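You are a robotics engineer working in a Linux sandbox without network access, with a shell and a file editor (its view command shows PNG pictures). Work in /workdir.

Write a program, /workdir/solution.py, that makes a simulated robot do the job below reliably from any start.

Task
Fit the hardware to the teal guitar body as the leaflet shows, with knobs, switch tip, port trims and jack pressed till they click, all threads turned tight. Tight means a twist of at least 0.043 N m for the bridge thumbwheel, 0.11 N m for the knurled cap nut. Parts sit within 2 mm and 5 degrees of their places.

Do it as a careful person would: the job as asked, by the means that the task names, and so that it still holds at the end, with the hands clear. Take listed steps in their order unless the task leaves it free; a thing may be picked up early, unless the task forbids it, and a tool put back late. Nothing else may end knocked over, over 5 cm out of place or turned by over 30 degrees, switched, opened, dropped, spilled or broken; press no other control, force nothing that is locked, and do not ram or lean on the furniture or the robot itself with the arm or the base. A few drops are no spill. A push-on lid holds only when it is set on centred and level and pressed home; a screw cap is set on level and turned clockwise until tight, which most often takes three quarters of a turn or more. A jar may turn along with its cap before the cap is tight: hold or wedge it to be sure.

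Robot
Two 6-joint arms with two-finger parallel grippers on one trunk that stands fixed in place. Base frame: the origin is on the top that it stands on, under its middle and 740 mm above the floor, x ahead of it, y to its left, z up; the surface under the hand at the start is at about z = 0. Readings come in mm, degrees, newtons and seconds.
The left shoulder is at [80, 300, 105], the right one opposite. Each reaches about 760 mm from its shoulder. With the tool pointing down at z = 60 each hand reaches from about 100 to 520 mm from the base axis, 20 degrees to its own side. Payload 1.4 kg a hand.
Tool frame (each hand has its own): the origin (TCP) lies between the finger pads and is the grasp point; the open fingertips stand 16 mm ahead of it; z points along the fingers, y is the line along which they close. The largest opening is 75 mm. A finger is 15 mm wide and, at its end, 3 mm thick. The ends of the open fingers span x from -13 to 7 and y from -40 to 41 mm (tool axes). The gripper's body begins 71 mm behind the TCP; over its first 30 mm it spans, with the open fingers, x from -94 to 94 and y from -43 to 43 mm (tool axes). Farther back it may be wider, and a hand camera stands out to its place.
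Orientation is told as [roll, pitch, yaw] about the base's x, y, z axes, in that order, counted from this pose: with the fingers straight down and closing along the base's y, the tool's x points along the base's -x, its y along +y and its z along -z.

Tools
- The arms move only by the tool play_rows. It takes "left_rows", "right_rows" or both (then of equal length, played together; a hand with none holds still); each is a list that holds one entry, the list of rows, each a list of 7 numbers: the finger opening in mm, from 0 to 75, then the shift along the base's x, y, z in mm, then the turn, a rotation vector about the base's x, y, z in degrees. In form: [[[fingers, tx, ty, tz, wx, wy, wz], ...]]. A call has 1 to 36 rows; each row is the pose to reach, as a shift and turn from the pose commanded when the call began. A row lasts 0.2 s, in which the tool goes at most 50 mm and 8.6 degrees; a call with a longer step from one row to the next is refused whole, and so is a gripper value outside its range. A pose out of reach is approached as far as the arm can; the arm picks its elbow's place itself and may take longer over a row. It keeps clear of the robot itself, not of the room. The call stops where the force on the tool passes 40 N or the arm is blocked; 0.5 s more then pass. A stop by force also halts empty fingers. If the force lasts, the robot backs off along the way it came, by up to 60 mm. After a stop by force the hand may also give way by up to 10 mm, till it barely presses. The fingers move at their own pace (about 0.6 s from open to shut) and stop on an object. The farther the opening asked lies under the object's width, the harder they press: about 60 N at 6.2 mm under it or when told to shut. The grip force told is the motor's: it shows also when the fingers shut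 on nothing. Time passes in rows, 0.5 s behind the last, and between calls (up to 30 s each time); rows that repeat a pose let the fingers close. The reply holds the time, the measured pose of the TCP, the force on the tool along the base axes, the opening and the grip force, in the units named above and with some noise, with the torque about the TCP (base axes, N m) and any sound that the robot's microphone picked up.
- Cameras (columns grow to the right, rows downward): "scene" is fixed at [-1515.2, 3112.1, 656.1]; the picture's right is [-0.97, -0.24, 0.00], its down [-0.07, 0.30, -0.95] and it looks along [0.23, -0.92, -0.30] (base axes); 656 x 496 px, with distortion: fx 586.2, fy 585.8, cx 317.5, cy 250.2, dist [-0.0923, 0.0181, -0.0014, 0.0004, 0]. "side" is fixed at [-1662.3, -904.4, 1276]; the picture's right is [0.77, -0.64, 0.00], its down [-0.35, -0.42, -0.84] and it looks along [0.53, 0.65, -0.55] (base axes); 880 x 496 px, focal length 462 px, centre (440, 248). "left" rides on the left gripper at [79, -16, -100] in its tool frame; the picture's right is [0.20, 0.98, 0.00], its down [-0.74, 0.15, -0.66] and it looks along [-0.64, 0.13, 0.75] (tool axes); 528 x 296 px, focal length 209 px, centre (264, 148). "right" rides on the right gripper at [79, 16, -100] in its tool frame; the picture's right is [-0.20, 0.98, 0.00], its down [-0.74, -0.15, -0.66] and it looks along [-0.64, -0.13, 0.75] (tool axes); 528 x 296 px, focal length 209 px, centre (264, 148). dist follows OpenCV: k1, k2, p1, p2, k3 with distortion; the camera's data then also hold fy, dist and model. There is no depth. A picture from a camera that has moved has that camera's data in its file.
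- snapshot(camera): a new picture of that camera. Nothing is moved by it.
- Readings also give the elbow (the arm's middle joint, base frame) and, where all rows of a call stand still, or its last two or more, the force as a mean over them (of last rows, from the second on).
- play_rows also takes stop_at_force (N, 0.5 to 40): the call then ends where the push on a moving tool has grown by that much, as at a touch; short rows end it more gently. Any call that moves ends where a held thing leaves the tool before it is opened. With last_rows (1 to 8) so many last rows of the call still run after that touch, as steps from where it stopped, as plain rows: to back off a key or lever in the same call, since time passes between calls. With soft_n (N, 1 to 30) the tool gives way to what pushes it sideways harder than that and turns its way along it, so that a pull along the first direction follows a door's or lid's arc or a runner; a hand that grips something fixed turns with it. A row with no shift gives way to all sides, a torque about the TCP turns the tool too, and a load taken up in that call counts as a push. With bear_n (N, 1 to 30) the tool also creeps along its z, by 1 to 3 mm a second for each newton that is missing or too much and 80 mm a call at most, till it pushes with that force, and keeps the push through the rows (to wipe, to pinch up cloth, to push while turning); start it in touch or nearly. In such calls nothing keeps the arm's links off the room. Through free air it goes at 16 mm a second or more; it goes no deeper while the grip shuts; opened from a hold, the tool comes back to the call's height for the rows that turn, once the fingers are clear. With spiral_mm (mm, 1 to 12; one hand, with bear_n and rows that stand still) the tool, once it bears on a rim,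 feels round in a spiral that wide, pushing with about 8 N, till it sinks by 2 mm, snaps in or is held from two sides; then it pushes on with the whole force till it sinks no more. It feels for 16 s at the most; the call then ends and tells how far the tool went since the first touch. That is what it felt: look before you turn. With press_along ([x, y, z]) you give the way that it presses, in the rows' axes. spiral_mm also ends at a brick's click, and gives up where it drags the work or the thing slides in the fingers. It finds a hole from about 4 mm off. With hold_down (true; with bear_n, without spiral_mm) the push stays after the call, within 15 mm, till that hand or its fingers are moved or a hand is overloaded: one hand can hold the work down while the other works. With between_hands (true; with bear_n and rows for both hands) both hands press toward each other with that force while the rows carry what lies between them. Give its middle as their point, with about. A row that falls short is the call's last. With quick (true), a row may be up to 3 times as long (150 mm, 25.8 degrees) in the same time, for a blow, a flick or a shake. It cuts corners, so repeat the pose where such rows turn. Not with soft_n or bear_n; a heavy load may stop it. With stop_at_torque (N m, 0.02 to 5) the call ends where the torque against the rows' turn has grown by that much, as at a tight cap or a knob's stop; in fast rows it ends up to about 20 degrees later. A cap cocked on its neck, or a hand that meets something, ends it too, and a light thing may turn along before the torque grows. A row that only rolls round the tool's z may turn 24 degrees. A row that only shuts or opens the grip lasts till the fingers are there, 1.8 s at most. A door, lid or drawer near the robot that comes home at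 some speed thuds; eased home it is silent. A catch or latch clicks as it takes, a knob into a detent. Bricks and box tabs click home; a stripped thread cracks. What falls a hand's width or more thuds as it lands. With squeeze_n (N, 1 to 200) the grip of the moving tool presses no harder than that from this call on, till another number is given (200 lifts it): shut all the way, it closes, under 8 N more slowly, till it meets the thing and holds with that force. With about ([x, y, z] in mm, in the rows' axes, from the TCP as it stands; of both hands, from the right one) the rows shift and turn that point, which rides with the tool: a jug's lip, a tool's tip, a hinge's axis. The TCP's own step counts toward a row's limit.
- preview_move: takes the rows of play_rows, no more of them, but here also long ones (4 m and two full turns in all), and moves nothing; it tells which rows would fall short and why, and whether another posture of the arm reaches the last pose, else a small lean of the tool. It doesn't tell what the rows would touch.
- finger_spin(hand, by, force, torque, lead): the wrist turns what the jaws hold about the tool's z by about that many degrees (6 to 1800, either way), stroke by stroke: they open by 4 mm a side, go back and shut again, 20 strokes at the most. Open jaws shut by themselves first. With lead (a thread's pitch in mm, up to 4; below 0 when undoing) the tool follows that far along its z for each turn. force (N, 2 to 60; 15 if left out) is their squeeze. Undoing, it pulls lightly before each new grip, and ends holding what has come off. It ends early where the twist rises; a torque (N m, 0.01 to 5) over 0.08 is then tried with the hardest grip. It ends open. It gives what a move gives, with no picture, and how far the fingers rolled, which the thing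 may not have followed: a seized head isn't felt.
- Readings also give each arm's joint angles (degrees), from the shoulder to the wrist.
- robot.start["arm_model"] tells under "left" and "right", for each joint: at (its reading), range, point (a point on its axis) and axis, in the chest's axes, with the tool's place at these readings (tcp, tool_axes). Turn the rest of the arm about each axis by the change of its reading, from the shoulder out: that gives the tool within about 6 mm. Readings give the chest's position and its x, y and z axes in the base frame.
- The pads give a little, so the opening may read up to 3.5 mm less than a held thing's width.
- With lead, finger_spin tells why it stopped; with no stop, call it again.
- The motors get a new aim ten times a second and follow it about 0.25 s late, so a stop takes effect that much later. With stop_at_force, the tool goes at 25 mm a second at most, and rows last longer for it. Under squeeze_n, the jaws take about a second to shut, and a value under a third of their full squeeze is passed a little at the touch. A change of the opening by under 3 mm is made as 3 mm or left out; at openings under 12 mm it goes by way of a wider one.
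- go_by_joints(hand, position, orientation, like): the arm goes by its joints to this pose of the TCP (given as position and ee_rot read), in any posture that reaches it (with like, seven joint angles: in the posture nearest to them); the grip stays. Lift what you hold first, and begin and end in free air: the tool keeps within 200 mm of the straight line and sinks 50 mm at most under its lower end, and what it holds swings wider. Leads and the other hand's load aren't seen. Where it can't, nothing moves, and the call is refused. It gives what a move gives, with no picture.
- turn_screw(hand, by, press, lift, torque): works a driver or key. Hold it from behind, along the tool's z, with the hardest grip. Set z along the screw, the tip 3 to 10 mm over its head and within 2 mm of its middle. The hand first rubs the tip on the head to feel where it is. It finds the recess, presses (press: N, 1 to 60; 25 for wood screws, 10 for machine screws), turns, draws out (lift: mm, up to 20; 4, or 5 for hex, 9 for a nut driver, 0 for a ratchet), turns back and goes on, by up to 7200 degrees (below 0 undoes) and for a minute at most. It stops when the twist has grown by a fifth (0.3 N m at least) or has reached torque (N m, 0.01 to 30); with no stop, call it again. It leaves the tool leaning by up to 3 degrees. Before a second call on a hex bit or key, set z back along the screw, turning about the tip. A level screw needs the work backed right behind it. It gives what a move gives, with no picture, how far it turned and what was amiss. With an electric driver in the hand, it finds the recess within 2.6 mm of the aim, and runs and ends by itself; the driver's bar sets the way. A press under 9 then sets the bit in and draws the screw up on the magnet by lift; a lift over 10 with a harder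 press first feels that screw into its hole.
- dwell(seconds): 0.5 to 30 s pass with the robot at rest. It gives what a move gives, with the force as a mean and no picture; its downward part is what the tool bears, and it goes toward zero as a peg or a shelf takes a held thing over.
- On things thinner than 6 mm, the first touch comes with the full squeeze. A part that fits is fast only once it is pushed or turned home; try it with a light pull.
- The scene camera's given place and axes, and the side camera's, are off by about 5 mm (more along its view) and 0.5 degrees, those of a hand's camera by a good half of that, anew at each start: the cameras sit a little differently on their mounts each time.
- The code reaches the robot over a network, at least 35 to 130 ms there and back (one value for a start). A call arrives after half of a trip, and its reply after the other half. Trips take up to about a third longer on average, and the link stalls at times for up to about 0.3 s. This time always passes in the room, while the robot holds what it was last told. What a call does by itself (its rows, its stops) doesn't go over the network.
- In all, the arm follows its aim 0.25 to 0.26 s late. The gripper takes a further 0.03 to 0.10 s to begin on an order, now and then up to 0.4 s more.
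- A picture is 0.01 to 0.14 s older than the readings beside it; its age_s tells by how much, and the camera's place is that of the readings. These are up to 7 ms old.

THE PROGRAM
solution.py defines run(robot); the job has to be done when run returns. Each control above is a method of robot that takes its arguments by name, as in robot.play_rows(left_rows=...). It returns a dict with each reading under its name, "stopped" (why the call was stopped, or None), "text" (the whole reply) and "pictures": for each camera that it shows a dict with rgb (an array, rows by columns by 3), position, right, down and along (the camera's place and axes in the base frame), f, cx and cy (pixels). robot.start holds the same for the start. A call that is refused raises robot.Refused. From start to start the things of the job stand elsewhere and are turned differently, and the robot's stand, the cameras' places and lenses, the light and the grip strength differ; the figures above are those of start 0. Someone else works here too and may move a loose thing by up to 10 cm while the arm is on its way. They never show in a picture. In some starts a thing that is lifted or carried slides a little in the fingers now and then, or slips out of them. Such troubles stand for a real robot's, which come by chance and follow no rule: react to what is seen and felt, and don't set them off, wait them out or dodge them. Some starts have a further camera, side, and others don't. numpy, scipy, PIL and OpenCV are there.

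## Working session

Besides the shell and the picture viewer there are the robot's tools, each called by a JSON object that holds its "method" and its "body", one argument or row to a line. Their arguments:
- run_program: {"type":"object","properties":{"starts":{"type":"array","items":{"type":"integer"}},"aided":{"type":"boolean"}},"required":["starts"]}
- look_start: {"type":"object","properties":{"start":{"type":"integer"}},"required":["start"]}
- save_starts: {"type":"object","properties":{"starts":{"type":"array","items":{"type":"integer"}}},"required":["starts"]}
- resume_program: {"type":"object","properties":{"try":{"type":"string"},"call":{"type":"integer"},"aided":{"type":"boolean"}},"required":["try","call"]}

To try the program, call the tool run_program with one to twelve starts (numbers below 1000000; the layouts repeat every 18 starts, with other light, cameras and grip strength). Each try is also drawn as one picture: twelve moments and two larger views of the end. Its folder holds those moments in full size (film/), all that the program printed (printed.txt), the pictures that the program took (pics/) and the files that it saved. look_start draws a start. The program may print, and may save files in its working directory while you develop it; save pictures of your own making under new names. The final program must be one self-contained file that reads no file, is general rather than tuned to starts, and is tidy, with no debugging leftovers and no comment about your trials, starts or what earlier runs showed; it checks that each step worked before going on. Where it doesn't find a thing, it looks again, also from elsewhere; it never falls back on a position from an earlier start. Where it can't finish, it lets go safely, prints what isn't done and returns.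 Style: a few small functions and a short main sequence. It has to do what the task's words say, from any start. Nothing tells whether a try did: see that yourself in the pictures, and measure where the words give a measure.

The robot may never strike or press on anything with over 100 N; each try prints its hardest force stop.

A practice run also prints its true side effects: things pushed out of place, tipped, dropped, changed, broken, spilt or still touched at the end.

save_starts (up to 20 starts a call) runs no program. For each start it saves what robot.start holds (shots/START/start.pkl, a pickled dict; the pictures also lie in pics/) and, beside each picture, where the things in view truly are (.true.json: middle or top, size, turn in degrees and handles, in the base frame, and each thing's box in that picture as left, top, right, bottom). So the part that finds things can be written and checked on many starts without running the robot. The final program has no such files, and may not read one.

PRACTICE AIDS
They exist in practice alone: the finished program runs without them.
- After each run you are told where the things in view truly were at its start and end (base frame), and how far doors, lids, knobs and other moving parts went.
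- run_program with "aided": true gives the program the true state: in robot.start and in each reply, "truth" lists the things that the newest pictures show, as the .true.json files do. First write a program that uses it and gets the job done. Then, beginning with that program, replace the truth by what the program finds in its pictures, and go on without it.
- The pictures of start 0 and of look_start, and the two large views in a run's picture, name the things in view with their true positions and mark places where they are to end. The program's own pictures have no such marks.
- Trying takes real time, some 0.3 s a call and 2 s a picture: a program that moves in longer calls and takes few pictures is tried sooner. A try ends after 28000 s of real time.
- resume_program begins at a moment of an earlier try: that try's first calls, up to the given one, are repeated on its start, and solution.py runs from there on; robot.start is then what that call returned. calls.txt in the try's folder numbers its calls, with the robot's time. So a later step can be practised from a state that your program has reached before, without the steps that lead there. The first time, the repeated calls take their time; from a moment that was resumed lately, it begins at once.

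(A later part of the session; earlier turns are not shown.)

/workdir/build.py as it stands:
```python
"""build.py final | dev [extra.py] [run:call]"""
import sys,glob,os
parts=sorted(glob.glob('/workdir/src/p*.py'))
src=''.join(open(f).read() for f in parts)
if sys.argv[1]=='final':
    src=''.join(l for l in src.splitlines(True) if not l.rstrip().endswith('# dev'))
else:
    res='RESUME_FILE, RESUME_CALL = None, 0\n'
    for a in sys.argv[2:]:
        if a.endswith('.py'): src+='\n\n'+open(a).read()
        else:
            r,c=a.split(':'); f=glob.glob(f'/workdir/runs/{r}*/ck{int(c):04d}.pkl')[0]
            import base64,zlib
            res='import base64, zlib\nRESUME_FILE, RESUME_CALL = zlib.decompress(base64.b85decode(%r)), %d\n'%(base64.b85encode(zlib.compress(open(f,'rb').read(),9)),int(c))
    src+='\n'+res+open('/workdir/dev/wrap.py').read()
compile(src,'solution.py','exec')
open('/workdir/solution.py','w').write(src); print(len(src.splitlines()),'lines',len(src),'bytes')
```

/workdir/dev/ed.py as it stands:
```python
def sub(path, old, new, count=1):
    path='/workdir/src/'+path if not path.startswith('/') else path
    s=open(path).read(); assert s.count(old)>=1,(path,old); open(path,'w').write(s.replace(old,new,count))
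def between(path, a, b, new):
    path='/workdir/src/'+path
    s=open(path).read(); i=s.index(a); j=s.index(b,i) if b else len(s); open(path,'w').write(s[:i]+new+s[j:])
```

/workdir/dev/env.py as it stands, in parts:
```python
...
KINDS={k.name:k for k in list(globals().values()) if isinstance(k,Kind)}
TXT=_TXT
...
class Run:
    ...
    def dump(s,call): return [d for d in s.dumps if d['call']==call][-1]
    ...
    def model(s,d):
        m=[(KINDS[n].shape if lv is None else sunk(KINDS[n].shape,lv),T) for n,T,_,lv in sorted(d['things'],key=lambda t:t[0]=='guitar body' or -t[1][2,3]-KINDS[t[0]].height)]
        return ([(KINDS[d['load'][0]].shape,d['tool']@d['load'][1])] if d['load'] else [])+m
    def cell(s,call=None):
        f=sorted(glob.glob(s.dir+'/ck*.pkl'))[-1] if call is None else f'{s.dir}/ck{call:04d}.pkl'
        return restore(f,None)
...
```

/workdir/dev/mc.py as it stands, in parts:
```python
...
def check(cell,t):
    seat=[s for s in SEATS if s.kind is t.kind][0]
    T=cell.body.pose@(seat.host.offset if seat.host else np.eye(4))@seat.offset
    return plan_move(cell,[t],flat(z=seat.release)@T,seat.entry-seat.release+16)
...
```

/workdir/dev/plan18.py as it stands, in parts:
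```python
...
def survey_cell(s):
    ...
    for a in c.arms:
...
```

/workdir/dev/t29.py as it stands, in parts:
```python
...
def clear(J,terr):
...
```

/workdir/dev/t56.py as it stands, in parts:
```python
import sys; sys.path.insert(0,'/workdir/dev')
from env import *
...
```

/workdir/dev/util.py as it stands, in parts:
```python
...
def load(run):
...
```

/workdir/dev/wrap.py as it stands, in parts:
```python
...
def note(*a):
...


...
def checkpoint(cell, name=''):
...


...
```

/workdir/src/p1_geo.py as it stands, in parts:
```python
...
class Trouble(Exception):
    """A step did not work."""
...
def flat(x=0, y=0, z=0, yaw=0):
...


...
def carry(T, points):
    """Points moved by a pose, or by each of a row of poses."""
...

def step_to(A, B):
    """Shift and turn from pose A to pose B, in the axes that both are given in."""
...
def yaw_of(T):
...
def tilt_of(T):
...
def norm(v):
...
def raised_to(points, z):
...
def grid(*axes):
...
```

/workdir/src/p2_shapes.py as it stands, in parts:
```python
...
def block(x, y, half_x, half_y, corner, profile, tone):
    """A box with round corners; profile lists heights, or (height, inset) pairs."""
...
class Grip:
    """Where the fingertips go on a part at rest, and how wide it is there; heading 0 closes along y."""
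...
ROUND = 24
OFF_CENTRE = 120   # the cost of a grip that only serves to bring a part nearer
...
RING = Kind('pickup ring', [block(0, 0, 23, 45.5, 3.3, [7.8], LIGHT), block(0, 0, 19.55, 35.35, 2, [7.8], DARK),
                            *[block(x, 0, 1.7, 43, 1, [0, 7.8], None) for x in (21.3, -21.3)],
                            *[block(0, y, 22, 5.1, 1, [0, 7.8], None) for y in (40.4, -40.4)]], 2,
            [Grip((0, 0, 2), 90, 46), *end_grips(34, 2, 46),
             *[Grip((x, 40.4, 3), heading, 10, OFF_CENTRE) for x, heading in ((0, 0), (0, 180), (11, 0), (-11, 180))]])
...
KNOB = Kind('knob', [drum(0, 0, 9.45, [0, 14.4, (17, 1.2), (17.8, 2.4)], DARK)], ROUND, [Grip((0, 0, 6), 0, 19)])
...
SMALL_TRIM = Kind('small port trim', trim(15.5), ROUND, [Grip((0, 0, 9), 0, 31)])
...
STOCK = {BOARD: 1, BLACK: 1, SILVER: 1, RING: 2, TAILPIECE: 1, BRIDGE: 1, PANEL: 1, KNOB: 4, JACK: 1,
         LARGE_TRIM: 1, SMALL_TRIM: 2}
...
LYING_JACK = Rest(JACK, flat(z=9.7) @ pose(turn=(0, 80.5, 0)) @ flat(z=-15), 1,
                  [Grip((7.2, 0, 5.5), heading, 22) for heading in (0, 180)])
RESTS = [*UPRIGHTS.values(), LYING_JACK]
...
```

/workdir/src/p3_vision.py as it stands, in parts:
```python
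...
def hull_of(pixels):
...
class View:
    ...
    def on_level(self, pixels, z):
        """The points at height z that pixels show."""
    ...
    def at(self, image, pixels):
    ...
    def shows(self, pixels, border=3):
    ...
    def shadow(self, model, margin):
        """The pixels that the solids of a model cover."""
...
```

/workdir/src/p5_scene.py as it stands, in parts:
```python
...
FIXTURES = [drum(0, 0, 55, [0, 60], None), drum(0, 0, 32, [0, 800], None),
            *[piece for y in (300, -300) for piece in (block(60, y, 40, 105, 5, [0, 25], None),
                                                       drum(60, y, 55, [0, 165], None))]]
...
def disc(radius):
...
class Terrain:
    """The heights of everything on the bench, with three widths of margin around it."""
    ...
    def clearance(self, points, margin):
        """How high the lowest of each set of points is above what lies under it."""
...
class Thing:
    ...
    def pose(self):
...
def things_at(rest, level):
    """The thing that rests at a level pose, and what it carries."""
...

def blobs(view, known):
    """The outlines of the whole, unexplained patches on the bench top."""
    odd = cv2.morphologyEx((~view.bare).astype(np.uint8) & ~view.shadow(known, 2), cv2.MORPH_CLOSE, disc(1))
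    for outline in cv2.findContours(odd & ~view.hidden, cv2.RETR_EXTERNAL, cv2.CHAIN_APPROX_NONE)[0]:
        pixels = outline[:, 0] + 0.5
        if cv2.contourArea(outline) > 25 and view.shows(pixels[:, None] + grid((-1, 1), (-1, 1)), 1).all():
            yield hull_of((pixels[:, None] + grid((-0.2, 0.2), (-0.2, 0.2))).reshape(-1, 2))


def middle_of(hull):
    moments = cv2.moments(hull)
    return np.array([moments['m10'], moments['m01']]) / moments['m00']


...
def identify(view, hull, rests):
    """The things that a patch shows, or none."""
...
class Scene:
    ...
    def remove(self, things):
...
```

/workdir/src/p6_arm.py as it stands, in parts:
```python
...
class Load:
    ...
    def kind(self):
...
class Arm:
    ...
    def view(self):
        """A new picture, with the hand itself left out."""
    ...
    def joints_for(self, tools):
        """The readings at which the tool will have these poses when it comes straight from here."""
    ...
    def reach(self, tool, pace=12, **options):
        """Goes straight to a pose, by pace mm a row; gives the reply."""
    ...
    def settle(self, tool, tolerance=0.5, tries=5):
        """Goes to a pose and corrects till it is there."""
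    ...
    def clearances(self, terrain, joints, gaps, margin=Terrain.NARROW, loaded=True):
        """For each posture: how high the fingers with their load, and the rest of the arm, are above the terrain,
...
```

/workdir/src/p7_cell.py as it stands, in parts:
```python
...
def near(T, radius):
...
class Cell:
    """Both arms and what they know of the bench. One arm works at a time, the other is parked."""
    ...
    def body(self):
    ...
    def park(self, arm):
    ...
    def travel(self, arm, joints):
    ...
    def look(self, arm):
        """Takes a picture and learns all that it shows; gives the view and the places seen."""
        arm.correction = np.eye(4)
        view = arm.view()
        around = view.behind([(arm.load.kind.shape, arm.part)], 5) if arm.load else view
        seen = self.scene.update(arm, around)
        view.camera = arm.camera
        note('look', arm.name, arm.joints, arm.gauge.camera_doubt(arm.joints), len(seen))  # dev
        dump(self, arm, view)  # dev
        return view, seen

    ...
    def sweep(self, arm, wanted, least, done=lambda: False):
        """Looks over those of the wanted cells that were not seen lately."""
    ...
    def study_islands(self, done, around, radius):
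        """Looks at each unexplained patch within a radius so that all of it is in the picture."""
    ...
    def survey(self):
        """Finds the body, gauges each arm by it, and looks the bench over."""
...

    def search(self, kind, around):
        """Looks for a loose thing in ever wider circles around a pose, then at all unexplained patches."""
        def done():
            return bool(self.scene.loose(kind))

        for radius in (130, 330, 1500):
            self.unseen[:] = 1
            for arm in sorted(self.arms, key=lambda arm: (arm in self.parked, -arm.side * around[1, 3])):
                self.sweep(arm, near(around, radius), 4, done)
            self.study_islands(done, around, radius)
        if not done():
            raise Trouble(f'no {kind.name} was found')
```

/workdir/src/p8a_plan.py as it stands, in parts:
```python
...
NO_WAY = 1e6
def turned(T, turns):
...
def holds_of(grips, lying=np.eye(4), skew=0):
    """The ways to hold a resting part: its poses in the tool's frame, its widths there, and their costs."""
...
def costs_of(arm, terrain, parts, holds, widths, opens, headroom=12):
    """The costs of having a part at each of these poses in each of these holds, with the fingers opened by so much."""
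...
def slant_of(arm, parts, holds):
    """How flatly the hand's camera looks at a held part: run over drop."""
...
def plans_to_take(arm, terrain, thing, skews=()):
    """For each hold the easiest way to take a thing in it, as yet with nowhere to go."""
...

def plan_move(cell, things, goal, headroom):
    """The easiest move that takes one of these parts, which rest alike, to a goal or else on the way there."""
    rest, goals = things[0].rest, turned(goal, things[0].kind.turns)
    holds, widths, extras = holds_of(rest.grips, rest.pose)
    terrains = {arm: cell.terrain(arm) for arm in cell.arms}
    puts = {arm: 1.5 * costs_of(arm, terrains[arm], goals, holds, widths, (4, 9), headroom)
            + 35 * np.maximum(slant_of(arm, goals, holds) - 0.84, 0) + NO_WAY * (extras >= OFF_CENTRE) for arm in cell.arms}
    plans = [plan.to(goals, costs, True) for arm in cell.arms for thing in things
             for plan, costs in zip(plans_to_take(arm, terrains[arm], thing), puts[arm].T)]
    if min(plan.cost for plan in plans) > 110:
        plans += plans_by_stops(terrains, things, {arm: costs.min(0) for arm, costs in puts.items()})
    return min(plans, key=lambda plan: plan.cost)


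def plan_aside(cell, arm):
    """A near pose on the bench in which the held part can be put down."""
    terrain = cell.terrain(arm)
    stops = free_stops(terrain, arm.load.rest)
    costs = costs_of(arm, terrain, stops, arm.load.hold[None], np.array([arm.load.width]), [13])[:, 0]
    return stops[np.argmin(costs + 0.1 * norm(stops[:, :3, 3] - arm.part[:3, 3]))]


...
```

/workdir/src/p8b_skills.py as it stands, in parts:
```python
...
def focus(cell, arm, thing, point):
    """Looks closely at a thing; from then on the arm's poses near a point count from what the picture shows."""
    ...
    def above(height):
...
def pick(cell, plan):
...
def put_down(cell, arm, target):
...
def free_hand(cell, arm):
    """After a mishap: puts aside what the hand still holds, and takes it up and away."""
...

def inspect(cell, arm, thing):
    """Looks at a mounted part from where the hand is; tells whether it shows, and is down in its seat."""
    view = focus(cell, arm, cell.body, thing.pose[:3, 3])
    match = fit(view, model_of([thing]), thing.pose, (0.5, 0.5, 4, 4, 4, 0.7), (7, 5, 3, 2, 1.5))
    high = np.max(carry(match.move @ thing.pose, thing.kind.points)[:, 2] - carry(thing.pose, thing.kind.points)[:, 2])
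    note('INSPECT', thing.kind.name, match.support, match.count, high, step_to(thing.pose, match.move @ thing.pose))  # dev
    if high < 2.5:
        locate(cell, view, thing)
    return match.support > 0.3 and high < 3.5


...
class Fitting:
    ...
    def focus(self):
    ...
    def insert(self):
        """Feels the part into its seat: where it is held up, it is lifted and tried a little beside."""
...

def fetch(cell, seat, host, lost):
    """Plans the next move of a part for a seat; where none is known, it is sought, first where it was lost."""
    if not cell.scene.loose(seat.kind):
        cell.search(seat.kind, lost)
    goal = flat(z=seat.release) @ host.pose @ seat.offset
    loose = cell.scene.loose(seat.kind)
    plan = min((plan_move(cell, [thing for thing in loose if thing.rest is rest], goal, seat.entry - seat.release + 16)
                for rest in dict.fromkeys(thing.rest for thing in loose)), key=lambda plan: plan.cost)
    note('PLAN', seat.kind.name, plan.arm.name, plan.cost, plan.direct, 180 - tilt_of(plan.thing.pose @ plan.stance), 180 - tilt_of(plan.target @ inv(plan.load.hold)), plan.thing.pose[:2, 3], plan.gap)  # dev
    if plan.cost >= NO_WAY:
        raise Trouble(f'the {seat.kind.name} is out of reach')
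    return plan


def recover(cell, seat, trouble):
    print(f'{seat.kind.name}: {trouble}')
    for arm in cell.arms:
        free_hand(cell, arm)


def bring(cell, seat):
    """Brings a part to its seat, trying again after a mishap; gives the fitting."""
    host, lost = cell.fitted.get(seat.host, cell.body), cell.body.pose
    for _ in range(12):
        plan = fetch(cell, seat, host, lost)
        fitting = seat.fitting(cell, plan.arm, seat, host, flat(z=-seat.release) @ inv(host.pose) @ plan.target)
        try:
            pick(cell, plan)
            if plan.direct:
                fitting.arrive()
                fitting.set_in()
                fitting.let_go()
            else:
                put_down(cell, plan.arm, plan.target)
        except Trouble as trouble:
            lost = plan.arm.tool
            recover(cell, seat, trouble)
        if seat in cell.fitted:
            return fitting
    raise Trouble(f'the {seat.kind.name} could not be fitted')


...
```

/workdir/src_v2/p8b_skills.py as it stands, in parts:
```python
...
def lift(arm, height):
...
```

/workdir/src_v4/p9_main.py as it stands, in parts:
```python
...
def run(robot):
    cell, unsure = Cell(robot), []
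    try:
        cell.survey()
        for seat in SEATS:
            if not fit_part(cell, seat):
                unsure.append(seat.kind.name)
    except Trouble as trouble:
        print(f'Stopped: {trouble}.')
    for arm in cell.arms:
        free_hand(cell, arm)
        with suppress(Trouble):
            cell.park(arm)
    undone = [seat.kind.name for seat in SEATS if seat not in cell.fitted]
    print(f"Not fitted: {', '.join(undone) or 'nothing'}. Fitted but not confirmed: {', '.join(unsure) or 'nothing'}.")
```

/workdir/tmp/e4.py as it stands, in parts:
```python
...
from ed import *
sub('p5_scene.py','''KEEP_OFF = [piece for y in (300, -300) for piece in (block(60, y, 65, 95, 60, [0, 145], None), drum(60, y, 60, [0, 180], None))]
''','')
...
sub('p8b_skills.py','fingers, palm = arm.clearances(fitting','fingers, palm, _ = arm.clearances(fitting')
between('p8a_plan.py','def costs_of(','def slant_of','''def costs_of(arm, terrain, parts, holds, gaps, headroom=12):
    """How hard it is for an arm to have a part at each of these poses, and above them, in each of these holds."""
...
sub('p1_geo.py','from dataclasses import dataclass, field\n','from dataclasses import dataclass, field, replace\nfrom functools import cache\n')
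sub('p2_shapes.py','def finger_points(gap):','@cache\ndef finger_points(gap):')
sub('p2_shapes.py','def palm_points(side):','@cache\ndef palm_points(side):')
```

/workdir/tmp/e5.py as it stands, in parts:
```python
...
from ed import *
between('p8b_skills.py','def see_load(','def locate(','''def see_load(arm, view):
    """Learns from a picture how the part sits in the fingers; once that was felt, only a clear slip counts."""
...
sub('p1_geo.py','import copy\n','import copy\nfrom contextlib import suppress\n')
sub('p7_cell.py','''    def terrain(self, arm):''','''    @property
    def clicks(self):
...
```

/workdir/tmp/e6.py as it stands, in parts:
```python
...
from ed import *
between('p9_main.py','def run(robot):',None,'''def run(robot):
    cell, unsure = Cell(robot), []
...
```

View /workdir/tmp/v.png

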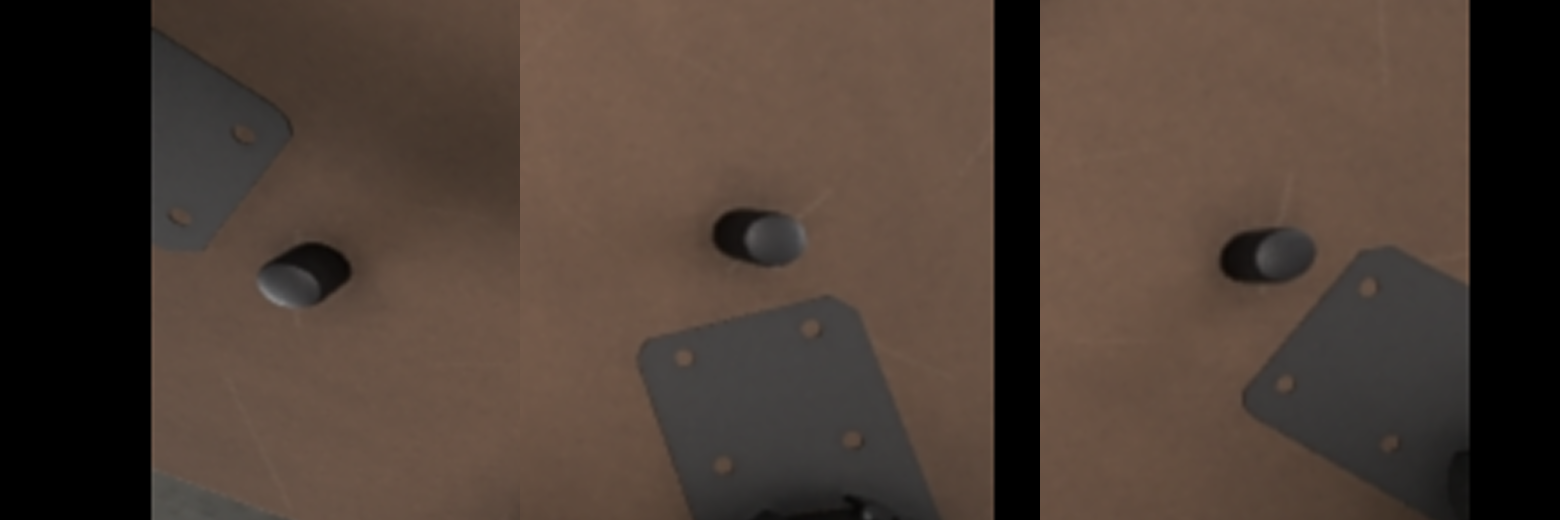

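```bash
cd /workdir; cp -r src src_v5; cat > /tmp/e.py <<'EOF'
import sys; sys.path.insert(0,'/workdir/dev')
from ed import *
sub('p5_scene.py',"block(60, y, 40, 105, 5, [0, 25], None)","block(60, y, 40, 105, 5, [0, 5], None)")
sub('p2_shapes.py',"""                  [Grip((7.2, 0, 5.5), heading, 22) for heading in (0, 180)])""",
"""                  [*[Grip((7.2, 0, 5.5), heading, 22) for heading in (0, 180)],
                   *[Grip((0, 0, 3), heading, 31, OFF_CENTRE) for heading in (90, 270)]])""")
between('p5_scene.py',"def blobs(","def middle_of",'''def blobs(view, known):
    """The outlines of the whole, unexplained patches on the bench top; no part is green."""
    green = cv2.dilate(np.uint8(cv2.GaussianBlur(view.colour[..., 1], (0, 0), 1) < -0.3), disc(1))
    odd = cv2.morphologyEx(np.uint8(~view.bare) & ~green & ~view.shadow(known, 2), cv2.MORPH_CLOSE, disc(1))
    by_bench = cv2.dilate(np.uint8(view.bare), disc(2))
    for outline in cv2.findContours(odd & ~view.hidden, cv2.RETR_EXTERNAL, cv2.CHAIN_APPROX_NONE)[0]:
        pixels = outline[:, 0] + 0.5
        if (cv2.contourArea(outline) > 25 and view.at(by_bench, pixels).mean() > 0.25
                and view.shows(pixels[:, None] + grid((-1, 1), (-1, 1)), 1).all()):
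            yield hull_of((pixels[:, None] + grid((-0.2, 0.2), (-0.2, 0.2))).reshape(-1, 2))


''')
between('p7_cell.py',"    def search(",None,'''    def look_around(self, around, radius, done=lambda: False):
        """Looks anew at the bench within a radius of a pose, and at its unexplained patches."""
        self.unseen[:] = 1
        for arm in sorted(self.arms, key=lambda arm: (arm in self.parked, -arm.side * around[1, 3])):
            self.sweep(arm, near(around, radius), 4, done)
        self.study_islands(done, around, radius)

    def search(self, kind, around):
        """Makes sure that a loose thing of a kind is known: if none is, looks in ever wider circles around a pose."""
        for radius in (130, 330, 1500):
            if not self.scene.loose(kind):
                self.look_around(around, radius, lambda: bool(self.scene.loose(kind)))
        if not self.scene.loose(kind):
            raise Trouble(f'no {kind.name} was found')
''')
sub('p8a_plan.py','''def plan_move(cell, things, goal, headroom):
    """The easiest move that takes one of these parts, which rest alike, to a goal or else on the way there."""
    rest, goals = things[0].rest, turned(goal, things[0].kind.turns)
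    holds, widths, extras = holds_of(rest.grips, rest.pose)
''','''def plan_move(cell, things, goals, headroom):
    """The easiest move that takes one of these parts, which rest alike, to one of the goals or else on the way there."""
    holds, widths, extras = holds_of(things[0].rest.grips, things[0].rest.pose)
''')
sub('p8a_plan.py','''def plan_aside(''','''def cost_to_take(cell, thing):
    return min(plan.cost for arm in cell.arms for plan in plans_to_take(arm, cell.terrain(arm), thing))


PULL, RAKE_HEIGHT = 80, 9


def plan_rake(cell, thing):
    """The move of a pickup ring to round a small part, such that a pull along the ring brings that within reach."""
    inset, terrain = 29 - thing.kind.radius, cell.scene.terrain()
    lane = np.vstack([grid(np.linspace(-23, 23, 6), np.arange(-45 - PULL, -5, 8)), grid((-23, 23), (0, 20, 45))])
    goals = [turned(way @ flat(y=-inset, z=RAKE_HEIGHT), 2) for way in turned(thing.pose, ROUND)
             if terrain.clearance(carry(way @ flat(y=-inset), raised_to(lane, RAKE_HEIGHT)), Terrain.NARROW) > 3
             and cost_to_take(cell, *things_at(thing.rest, way @ flat(y=5 - PULL))) < 150]
    plan = goals and plan_move(cell, cell.scene.loose(RING), np.concatenate(goals), 25)
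    if not plan or plan.cost >= NO_WAY:
        raise Trouble(f'a {thing.kind.name} is out of reach')
    return plan


def plan_aside(''')
sub('p8b_skills.py','''def inspect(cell''','''def recover(cell, trouble):
    print(f'Mishap: {trouble}.')
    for arm in cell.arms:
        free_hand(cell, arm)


def rake(cell, arm, thing, target):
    """Sets the held ring round a thing, pulls it along and puts it aside."""
    away = (target - thing.pose)[:3, 3] * (1, 1, 0)
    target, pull = inv(thing.pose) @ target, away / norm(away) * PULL
    cell.travel(arm, arm.above(arm.gauge.joints_for(thing.pose @ target @ inv(arm.load.hold)), 35))
    cell.look(arm)
    for height in (thing.kind.height - 4, 0):
        focus(cell, arm, thing, thing.pose[:3, 3])
        arm.settle(flat(z=height) @ thing.pose @ target @ inv(arm.load.hold), 1, 3)
    note('RAKE', step_to(thing.pose @ target, arm.part), pull)  # dev
    cell.scene.remove([thing])
    cell.scene.things += things_at(thing.rest, pose(0.93 * pull) @ thing.pose)
    arm.check(arm.reach(pose(pull) @ arm.tool, 6))
    arm.check(arm.reach(pose(0.04 * -pull) @ arm.tool))
    arm.lift(45)
    cell.look(arm)
    put_down(cell, arm, plan_aside(cell, arm))


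def gather(cell):
    """Rakes in the small parts that lie where no hand can go, while there still is a loose ring to do that with."""
    for _ in range(6):
        stranded = [thing for kind in (KNOB, SMALL_TRIM) for thing in cell.scene.loose(kind) if cost_to_take(cell, thing) >= NO_WAY]
        if not stranded:
            return
        try:
            cell.search(RING, cell.body.pose)
            plan = plan_rake(cell, stranded[0])
            note('PLAN', 'rake', plan.arm.name, plan.cost, plan.direct, 180 - tilt_of(plan.target @ inv(plan.load.hold)), plan.thing.pose[:2, 3], plan.target[:3, 3])  # dev
            pick(cell, plan)
            if plan.direct:
                rake(cell, plan.arm, stranded[0], plan.target)
            else:
                put_down(cell, plan.arm, plan.target)
        except Trouble as trouble:
            recover(cell, trouble)
            cell.look_around(stranded[0].pose, 130)


def inspect(cell''')
between('p8b_skills.py',"def fetch(","def bring(",'''def fetch(cell, seat, host, lost):
    """Plans the next move of a part for a seat; where none is known, it is sought, first where it was lost."""
    for _ in range(2):
        cell.search(seat.kind, lost)
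        goals, loose = turned(flat(z=seat.release) @ host.pose @ seat.offset, seat.kind.turns), cell.scene.loose(seat.kind)
        plan = min((plan_move(cell, [thing for thing in loose if thing.rest is rest], goals, seat.entry - seat.release + 16)
                    for rest in dict.fromkeys(thing.rest for thing in loose)), key=lambda plan: plan.cost)
        note('PLAN', seat.kind.name, plan.arm.name, plan.cost, plan.direct, 180 - tilt_of(plan.thing.pose @ plan.stance), 180 - tilt_of(plan.target @ inv(plan.load.hold)), plan.thing.pose[:2, 3], plan.gap)  # dev
        if plan.cost < NO_WAY:
            return plan
        cell.look_around(plan.thing.pose, 130)
    raise Trouble(f'the {seat.kind.name} is out of reach')


''')
sub('p8b_skills.py',"recover(cell, seat, trouble)","recover(cell, trouble)",5)
sub('p9_main.py',"        cell.survey()\n","        cell.survey()\n        gather(cell)\n")
EOF
python3 /tmp/e.py; cat dev/x1.py; cat dev/wrap.py | head -70; grep -n "plan_move" dev/*.py
```

```text
def trial(robot):
    cell = Cell(robot)
    cell.survey()
    checkpoint(cell, 'survey')
    resumed(cell)


def resumed(cell):
    for k, seat in enumerate(SEATS):
        if seat in cell.fitted or seat.host and seat.host not in cell.fitted: continue
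        try:
            if not fit_part(cell, seat): print('unconfirmed', seat.kind.name)
        except Trouble as t:
            print('FAILED', t)
            for arm in cell.arms:
                if arm.load:
                    arm.lift(40); cell.park(arm); release(arm)
        checkpoint(cell, seat.kind.name)
    arm = cell.arms[0]
    for _ in range(2): cell.look_at(arm, near(cell.body.pose, 130))
    for arm in cell.arms: cell.park(arm)


# ======== development wrapper
import pickle as _pk, time as _time, os as _os, traceback as _tb, zlib as _zl
_LOG, _TXT, _DUMPS, _T0 = [], [], [], _time.time()
_STATE = dict(base=0, resume=RESUME_FILE)


def _fmt(v):
    if isinstance(v, np.ndarray): return '[' + ' '.join(_fmt(x) for x in v) + ']'
    if isinstance(v, (float, np.floating)): return '%.2f' % v if abs(v) < 10 else '%.1f' % v
    if isinstance(v, (tuple, list)): return '(' + ' '.join(_fmt(x) for x in v) + ')'
    return str(v)


def note(*a):
    _TXT.append('%d %s' % (_STATE['base'] + len(_LOG) - 1, ' '.join(map(_fmt, a))))


def dump(cell, arm, view, **more):
    things = [(t.kind.name, t.pose, t.rest is not None, None if t.shape is None else min(p.points[:, 2].min() for p in t.shape)) for t in cell.scene.things]
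    _DUMPS.append(dict(call=_STATE['base'] + len(_LOG) - 1, arm=arm.name, camera=view.camera, tool=arm.tool, gap=arm.gap, things=things, joints=arm.joints,
                       load=arm.load and (arm.load.kind.name, arm.load.hold), **more))


class _Pick(_pk.Pickler):
    def persistent_id(self, o):
        if isinstance(o, _Robot) or o is _STATE.get('robot'): return ('robot',)
        if isinstance(o, Kind): return ('kind', o.name)
        if isinstance(o, Seat): return ('seat', SEATS.index(o))
        if isinstance(o, Rest): return ('rest', RESTS.index(o))
        if isinstance(o, type) and o.__name__ in _OWN: return ('class', o.__name__)
        if isinstance(o, dict) and o is _STATE.get('outlooks'): return ('outlooks',)


class _Unpick(_pk.Unpickler):
    def persistent_load(self, p):
        if p[0] == 'robot': return _STATE['robot']
        if p[0] == 'kind': return next(k for k in globals().values() if isinstance(k, Kind) and k.name == p[1])
        if p[0] == 'seat': return SEATS[p[1]]
        if p[0] == 'rest': return RESTS[p[1]]
        if p[0] == 'class': return globals()[p[1]]


_OWN = [k for k, v in list(globals().items()) if isinstance(v, type) and v.__module__ == Trouble.__module__]


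def checkpoint(cell, name=''):
    n = _STATE['base'] + len(_LOG) - 1
    _STATE['outlooks'] = cell.outlooks
    note('CHECKPOINT', name, 'real %.0f' % (_time.time() - _T0), 'cpu %.0f' % _time.process_time())
    with open('ck%04d.pkl' % n, 'wb') as f: _Pick(f).dump(cell)


def restore(path, robot):
    _STATE['robot'] = robot
    import io
    cell = _Unpick(io.BytesIO(path) if isinstance(path, bytes) else open(path, 'rb')).load()
    if robot is not None:
        robot.start = dict(robot.start, pictures={n: dict(rgb=np.zeros((296, 528, 3), np.uint8), f=209, cx=264, cy=148) for n in SHOULDERS})
        cell.outlooks = {a: outlooks(a) for a in cell.arms}
    return cell


class _Robot:
    def __init__(self, robot):
        self._robot, self.start, self.Refused = robot, robot.start, robot.Refused
        self._keep('start', {}, robot.start)

    def _keep(self, name, k, r):
dev/dry.py:29:a=cell.arms[0]; p=plan_move(cell,things_at(UPRIGHTS[KNOB],flat(300,450)),cell.body.pose,20); cell.scene.things.append(p.thing); pick(cell,p); free_hand(cell,p.arm); print(TXT[-3:])
dev/mc.py:40:    return plan_move(cell,[t],flat(z=seat.release)@T,seat.entry-seat.release+16)
dev/t5.py:30:            p=min((plan_move(cell,t,goal@flat(z=seat.release)) for t in things),key=lambda p:p.cost)
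```

```bash
cd /workdir; cat > /tmp/e.py <<'EOF'
import sys; sys.path.insert(0,'/workdir/dev')
from ed import *
between('p8b_skills.py',"def rake(","def gather(",'''def rake(cell, arm, thing, target):
    """Sets the held ring round a thing, pulls it along and puts it aside."""
    def tool_at(height):
        return pose(thing.pose[:3, 3] + (0, 0, height)) @ offset @ inv(arm.load.hold)

    offset = pose(-thing.pose[:3, 3]) @ target
    pull = np.r_[offset[:2, 3], 0] * PULL / norm(offset[:2, 3])
    cell.travel(arm, arm.above(arm.gauge.joints_for(tool_at(0)), 35))
    cell.look(arm)
    for height in (thing.kind.height - 4, 0):
        focus(cell, arm, thing, thing.pose[:3, 3])
        arm.settle(tool_at(height), 1, 3)
    note('RAKE', step_to(tool_at(0), arm.tool), pull)  # dev
    cell.scene.remove([thing])
    cell.scene.things += things_at(thing.rest, pose(0.93 * pull) @ thing.pose)
    for share in (1, -0.05):
        arm.check(arm.reach(pose(share * pull) @ arm.tool, 6))
    arm.lift(45)
    cell.look(arm)
    put_down(cell, arm, plan_aside(cell, arm))


''')
EOF
python3 /tmp/e.py; cat > dev/t57.py <<'EOF'
import sys; sys.path.insert(0,'/workdir/dev')
from env import *
from plan18 import survey_cell
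for s in (18,0):
    cell=survey_cell(s); t0=time.time()
    st=[t for kind in (KNOB,SMALL_TRIM) for t in cell.scene.loose(kind) if cost_to_take(cell,t)>=NO_WAY]
    print(s,[(t.kind.name,t.pose[:2,3]) for t in st],time.time()-t0)
    for _ in range(3):
        p=plan_rake(cell,st[0]); tool=p.target@inv(p.load.hold)
        print(p.arm.name,p.cost,p.direct,p.thing.pose[:2,3],p.target[:3,3],yaw_of(p.target),180-tilt_of(tool),p.arm.gauge.joints_for(tool),p.arm.clearances(cell.terrain(p.arm),p.arm.gauge.joints_for(tool),46),time.time()-t0)
        if p.direct: break
        cell.scene.remove([p.thing]); cell.scene.things+=things_at(p.load.rest,p.target)
EOF
python3 dev/t57.py
```

```text
18 [('knob', array([ 54.48, 173.15]))] 1.1545686721801758Traceback (most recent call last):
  File "/workdir/dev/t57.py", line 9, in <module>
    p=plan_rake(cell,st[0]); tool=p.target@inv(p.load.hold)
  File "/workdir/src/p8a_plan.py", line 143, in plan_rake
    raise Trouble(f'a {thing.kind.name} is out of reach')
env.Trouble: a knob is out of reach
```

```bash
cd /workdir; cat > dev/t58.py <<'EOF'
import sys; sys.path.insert(0,'/workdir/dev')
from env import *
from plan18 import survey_cell
cell=survey_cell(18); thing=[t for t in cell.scene.loose(KNOB) if t.pose[0,3]<80][0]
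inset, terrain = 29 - thing.kind.radius, cell.scene.terrain()
lane = np.vstack([grid(np.linspace(-23, 23, 6), np.arange(-45 - PULL, -5, 8)), grid((-23, 23), (0, 20, 45))])
holds,widths,extras=holds_of(RING.grips)
for way in turned(thing.pose,ROUND):
    c=terrain.clearance(carry(way @ flat(y=-inset), raised_to(lane, RAKE_HEIGHT)), Terrain.NARROW)
    end=way@flat(y=5-PULL); g=turned(way @ flat(y=-inset, z=RAKE_HEIGHT), 2)
    cs=[costs_of(a,cell.terrain(a),g,holds,widths,(4,9),25).min(0).reshape(len(RING.grips),-1).min(1).round() for a in cell.arms]
    print(round(yaw_of(way)),end[:2,3].round(),round(c),round(cost_to_take(cell,*things_at(thing.rest,end))),np.minimum(cs,9999).astype(int).tolist())
EOF
python3 dev/t58.py
```

```text
1 [55. 98.] -51 0 [[9999, 9999, 9999, 11, 6, 10, 5], [9999, 9999, 9999, 25, 0, 24, 0]]
16 [ 75. 101.] 4 0 [[9999, 39, 9999, 16, 12, 11, 12], [9999, 9999, 57, 40, 0, 37, 1]]
31 [ 93. 109.] 4 0 [[9999, 29, 9999, 27, 31, 19, 27], [9999, 9999, 41, 9999, 10, 9999, 17]]
46 [108. 121.] 4 0 [[9999, 52, 9999, 47, 60, 29, 62], [9999, 9999, 83, 9999, 49, 9999, 51]]
61 [120. 136.] 4 3 [[9999, 96, 9999, 80, 112, 50, 122], [9999, 130, 156, 9999, 81, 9999, 114]]
76 [127. 154.] 4 8 [[9999, 158, 9999, 127, 9999, 88, 9999], [9999, 9999, 9999, 9999, 160, 9999, 9999]]
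91 [129. 174.] 4 33 [[9999, 9999, 9999, 212, 9999, 140, 9999], [9999, 9999, 9999, 9999, 9999, 9999, 9999]]
106 [127. 193.] 4 72 [[9999, 9999, 9999, 9999, 9999, 9999, 9999], [9999, 9999, 9999, 9999, 9999, 9999, 9999]]
121 [119. 211.] 4 1000000 [[9999, 9999, 9999, 9999, 9999, 9999, 9999], [9999, 9999, 9999, 9999, 9999, 9999, 9999]]
136 [107. 227.] 4 1000000 [[9999, 9999, 9999, 9999, 9999, 9999, 9999], [9999, 9999, 9999, 9999, 9999, 9999, 9999]]
151 [ 91. 238.] -156 1000000 [[9999, 9999, 9999, 9999, 9999, 9999, 9999], [9999, 9999, 9999, 9999, 9999, 142, 9999]]
166 [ 73. 246.] -156 1000000 [[9999, 9999, 9999, 9999, 9999, 9999, 9999], [9999, 9999, 9999, 9999, 9999, 9999, 9999]]
-179 [ 54. 248.] -156 1000000 [[9999, 9999, 9999, 9999, 9999, 9999, 9999], [9999, 9999, 9999, 9999, 9999, 9999, 9999]]
-164 [ 34. 245.] -156 1000000 [[9999, 9999, 9999, 9999, 9999, 9999, 9999], [9999, 9999, 9999, 9999, 9999, 9999, 9999]]
-149 [ 16. 238.] -156 1000000 [[9999, 9999, 9999, 9999, 9999, 9999, 9999], [9999, 9999, 9999, 9999, 9999, 9999, 9999]]
-134 [  1. 226.] 4 1000000 [[9999, 9999, 9999, 9999, 9999, 9999, 9999], [9999, 9999, 9999, 9999, 9999, 9999, 9999]]
-119 [-11. 210.] 4 84 [[9999, 9999, 9999, 9999, 9999, 9999, 204], [9999, 9999, 9999, 9999, 9999, 9999, 9999]]
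-104 [-18. 192.] 4 41 [[9999, 9999, 9999, 9999, 9999, 9999, 9999], [9999, 181, 9999, 9999, 9999, 9999, 9999]]
-89 [-21. 172.] 4 14 [[9999, 115, 9999, 9999, 96, 9999, 80], [9999, 147, 9999, 9999, 9999, 9999, 9999]]
-74 [-18. 153.] 4 10 [[9999, 66, 171, 9999, 58, 9999, 36], [9999, 73, 9999, 9999, 9999, 9999, 9999]]
-59 [-10. 135.] 4 0 [[9999, 69, 9999, 84, 37, 92, 30], [9999, 65, 9999, 9999, 9999, 9999, 9999]]
-44 [  2. 120.] 4 0 [[9999, 9999, 9999, 41, 15, 36, 9], [9999, 9999, 9999, 118, 9999, 142, 9999]]
-29 [ 18. 108.] -51 0 [[9999, 9999, 9999, 17, 7, 18, 5], [9999, 9999, 9999, 33, 61, 42, 52]]
-14 [ 36. 101.] -51 0 [[9999, 9999, 9999, 11, 5, 12, 4], [9999, 9999, 9999, 24, 3, 33, 1]]
```

```bash
cd /workdir; cat > /tmp/e.py <<'EOF'
import sys; sys.path.insert(0,'/workdir/dev')
from ed import *
sub('p8a_plan.py','def plan_move(cell, things, goals, headroom):','def plan_move(cell, things, goals, headroom, any_grip=False):')
sub('p8a_plan.py','''    puts = {arm: 1.5 * costs_of(arm, terrains[arm], goals, holds, widths, (4, 9), headroom)
            + 35 * np.maximum(slant_of(arm, goals, holds) - 0.84, 0) + NO_WAY * (extras >= OFF_CENTRE) for arm in cell.arms}
''','''    barred = NO_WAY * (extras >= OFF_CENTRE) * (not any_grip)
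    puts = {arm: 1.5 * costs_of(arm, terrains[arm], goals, holds, widths, (4, 9), headroom) + barred
            + 35 * np.maximum(slant_of(arm, goals, holds) - 0.84, 0) for arm in cell.arms}
''')
sub('p8a_plan.py','np.concatenate(goals), 25)','np.concatenate(goals), 25, any_grip=True)')
EOF
python3 /tmp/e.py; python3 dev/t57.py; sed -i 's/return plan_move(cell,\[t\],flat(z=seat.release)@T,/return plan_move(cell,[t],turned(flat(z=seat.release)@T,t.kind.turns),/' dev/mc.py; sed -i 's/cell.body.pose,20); cell.scene.things.append/turned(cell.body.pose,24),20); cell.scene.things.append/' dev/dry.py
```

```text
18 [('knob', array([ 54.48, 173.15]))] 1.1141436100006104
right 120.36397990782427 True [ 278.92 -615.19] [ 59.72 154.32   9.01] -164.456945546173 5.193302314410175e-06 [[ 82.86  35.64  78.37  64.23   4.4  -69.52]] (array([12.01]), array([75.2]), array([14.67])) 7.275484800338745
0 [('knob', array([ 55.45, 173.08]))] 1.0548739433288574
right 120.40668540717238 True [ 280.96 -616.23] [ 60.95 154.31   9.01] -163.66916972086608 2.3951356297402526e-05 [[ 82.77  36.02  77.94  64.58   4.34 -68.82]] (array([12.01]), array([75.2]), array([14.57])) 6.892300128936768
```

```bash
cd /workdir; cat dev/rp.py; cat > dev/t59.py <<'EOF'
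"""replays looks around a call on a checkpoint: discover only"""
import sys; sys.path.insert(0,'/workdir/dev')
from env import *
R=Run('020_start44')
for c in (1516,1519,1521,1523,1525):
    d=R.dump(c); v=R.view(d); TXT.clear()
    known=[m for m,t in zip(R.model(d),sorted(d['things'],key=lambda t:t[0]=='guitar body' or -t[1][2,3]-KINDS[t[0]].height)) if t[0]!='jack']
    out=[]
    for h in blobs(v,known):
        f=identify(v,h,[r for r in RESTS if r.kind in STOCK]); out.append((v.on_level(middle_of(h),10)[:2].round(),round(cv2.contourArea(h)),f and (f[0].kind.name,f[0].pose[:3,3].round(),round(f[0].place.merit,2))))
    print(c,out)
EOF
python3 dev/t59.py
```

```text
"""rp.py RUN[:upto] ...: reprocess pictures of the survey; compare with truth, draw terrain"""
import sys; sys.path.insert(0,'/workdir/dev')
from env import *
from tm import tmap
import tm
ims=[]
for a in sys.argv[1:]:
    r,_,c=a.partition(':'); R=Run(r)
    upto=int(c) if c else int(sorted(glob.glob(R.dir+'/ck*.pkl'))[0][-8:-4])+1
    t0=time.time(); cell=reprocess(R,upto); print(a,upto,'%.0fs'%(time.time()-t0))
    try: compare(cell,truth_of(R,upto))
    except Exception as e: print(e)
    im,px=tmap(cell,R); cv2.putText(im,a,(10,30),0,1,(255,255,255),2); s=1 if len(sys.argv)<3 else .6 if len(sys.argv)<6 else .42
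    ims.append(cv2.resize(im,None,fx=s,fy=s,interpolation=cv2.INTER_AREA))
cols=1 if len(ims)==1 else 2 if len(ims)<5 else 3; ims+=[ims[0]*0]*(-len(ims)%cols)
cv2.imwrite('/workdir/tmp/v.png',np.vstack([np.hstack(ims[k:k+cols]) for k in range(0,len(ims),cols)]))
1516 []
1519 []
1521 []
1523 []
1525 []
```

```bash
cd /workdir; cat > dev/t60.py <<'EOF'
import sys; sys.path.insert(0,'/workdir/dev')
from env import *
R=Run(sys.argv[1]); ims=[]
for c in map(int,sys.argv[2].split(',')):
    d=R.dump(c); view=R.view(d)
    green = cv2.dilate(np.uint8(cv2.GaussianBlur(view.colour[..., 1], (0, 0), 1) < -0.3), disc(1))
    im=np.dstack([np.uint8(~view.bare)*(1-green)*255,green*200,view.hidden*200]).astype(np.uint8)
    ims.append(np.hstack([np.uint8(view.rgb.clip(0,255)),im,np.dstack([np.uint8(np.clip(128+200*view.colour[...,1],0,255))]*3)])); print(view.cast, np.percentile(view.colour[...,1],[2,5,10]))
cv2.imwrite('/workdir/tmp/v.png',np.vstack(ims)[:,:,::-1])
EOF
python3 dev/t60.py 020_start44 1516,1519,1521
```

```text
[ 4.52  0.01 -0.03] [-0.55 -0.33  0.  ]
[ 4.58  0.01 -0.04] [-0.59 -0.52 -0.  ]
[ 4.68  0.02 -0.03] [-0.59 -0.5  -0.42]
```

View /workdir/tmp/v.png

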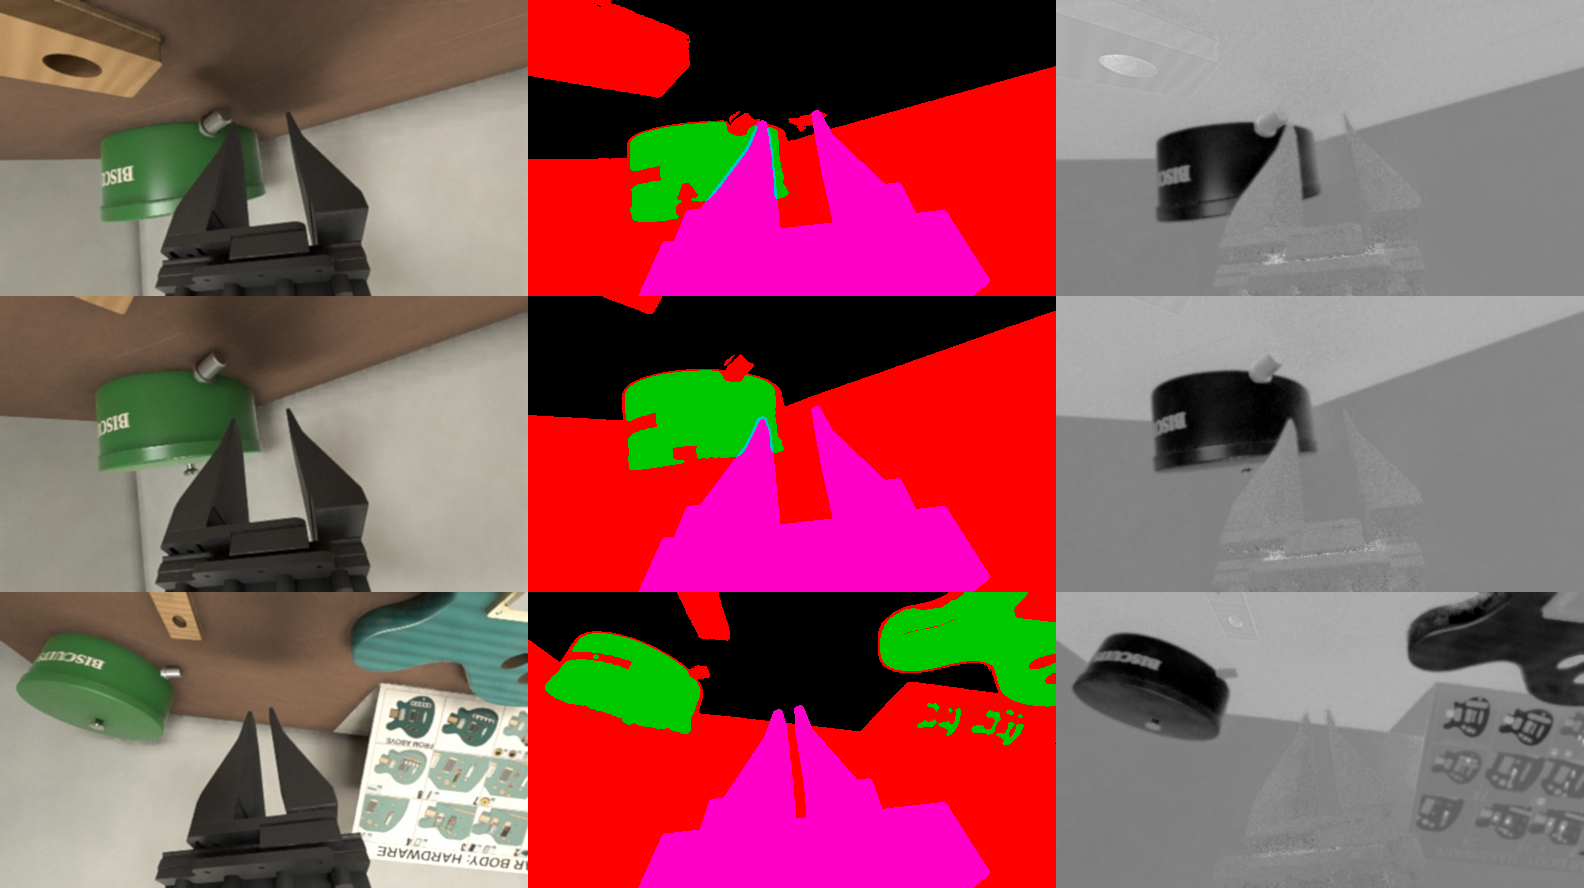

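```bash
cd /workdir; sed -i 's/(0, 0), 1) < -0.3), disc(1))/(0, 0), 1) < -0.22), disc(3))/' src/p5_scene.py; python3 dev/t59.py; sed -i 's/^        return view, seen$/        return view, seen/' src/p7_cell.py; (OMP_NUM_THREADS=1 python3 dev/rp.py 020_start37 020_start38 020_start39 020_start40 020_start41 020_start42 > tmp/a.txt 2>&1 &); OMP_NUM_THREADS=1 python3 dev/rp.py 020_start43 020_start44 020_start45 020_start47 020_start50 020_start53 > tmp/b.txt 2>&1; sleep 10; cat tmp/a.txt tmp/b.txt | cut -c1-200
```

```text
1516 []
1519 [(array([ 576., -733.]), 541, ('jack', array([ 581., -752.,    7.]), np.float64(0.34)))]
1521 [(array([ 574., -731.]), 208, ('jack', array([ 577., -725.,    7.]), np.float64(0.37)))]
1523 [(array([ 574., -731.]), 129, ('jack', array([ 585., -722.,    7.]), np.float64(0.36)))]
1525 [(array([ 577., -732.]), 185, ('jack', array([ 582., -720.,    7.]), np.float64(0.42)))]
020_start37 85 16s
   missing []
   found 22 of 22 shift [4.91 0.59] scale 1.0004 yaw 0.09 err med 0.4 max 2.1 guitar body
020_start38 90 14s
   missing []
   found 22 of 22 shift [-5.44 -2.35] scale 0.9983 yaw -0.61 err med 0.5 max 2.3 guitar body
020_start39 82 15s
   FALSE guitar body [ 367.85 -301.17]
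   FALSE small port trim [419.16  49.42]
   FALSE small port trim [225.43 156.9 ]
   FALSE large port trim [570.36  11.43]
   FALSE peg board [ 371.22 -707.38]
   missing []
   found 17 of 17 shift [-7.55  2.52] scale 1.0011 yaw 0.22 err med 0.3 max 1.6 knob
020_start40 76 15s
   missing []
   found 22 of 22 shift [2.81 1.39] scale 0.9989 yaw 0.13 err med 0.6 max 2.2 guitar body
020_start41 75 14s
   missing []
   found 22 of 22 shift [11.61 -1.29] scale 1.0001 yaw 0.34 err med 0.6 max 1.7 guitar body
020_start42 71 13s
   missing []
   found 22 of 22 shift [6.46 4.38] scale 1.0005 yaw 0.66 err med 0.7 max 1.7 control panel
020_start43 70 14s
   missing []
   found 22 of 22 shift [6.3  3.45] scale 1.0003 yaw 0.17 err med 0.3 max 1.7 guitar body
020_start44 83 14s
   missing []
   found 22 of 22 shift [-7.44 -0.76] scale 1.0007 yaw 0.15 err med 0.6 max 3.4 jack
020_start45 83 16s
   missing []
   found 22 of 22 shift [4.28 2.53] scale 1.0014 yaw 0.29 err med 0.6 max 2.0 guitar body
020_start47 89 16s
   FALSE guitar body [ 363.3  -298.11]
   FALSE small port trim [519.93  67.27]
   FALSE large port trim [390.05 -67.82]
   FALSE peg board [ 368.34 -704.29]
   missing []
   found 18 of 18 shift [-3.01 -0.66] scale 1.0001 yaw 0.00 err med 0.5 max 1.6 jack
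020_start50 84 15s
   missing []
   found 22 of 22 shift [14.47  4.79] scale 0.9991 yaw 0.15 err med 0.6 max 2.6 guitar body
020_start53 79 15s
   missing []
   found 22 of 22 shift [4.08 2.72] scale 0.9995 yaw 0.42 err med 0.6 max 2.4 guitar body
```

```bash
cd /workdir; cat > dev/x2.py <<'EOF'
def trial(robot):
    cell = Cell(robot)
    cell.survey()
    checkpoint(cell, 'survey')
    resumed(cell)


def resumed(cell):
    gather(cell)
    checkpoint(cell, 'gather')
    print([t.pose[:2, 3].round() for t in cell.scene.loose(KNOB)])
    for arm in cell.arms: cell.park(arm)
EOF
sed -i "s/^    for k, seat in enumerate(SEATS):/    if not cell.fitted: gather(cell)\n    for k, seat in enumerate(SEATS):/" dev/x1.py; python3 build.py dev dev/x2.py
```

```text
2284 lines 110774 bytes
```

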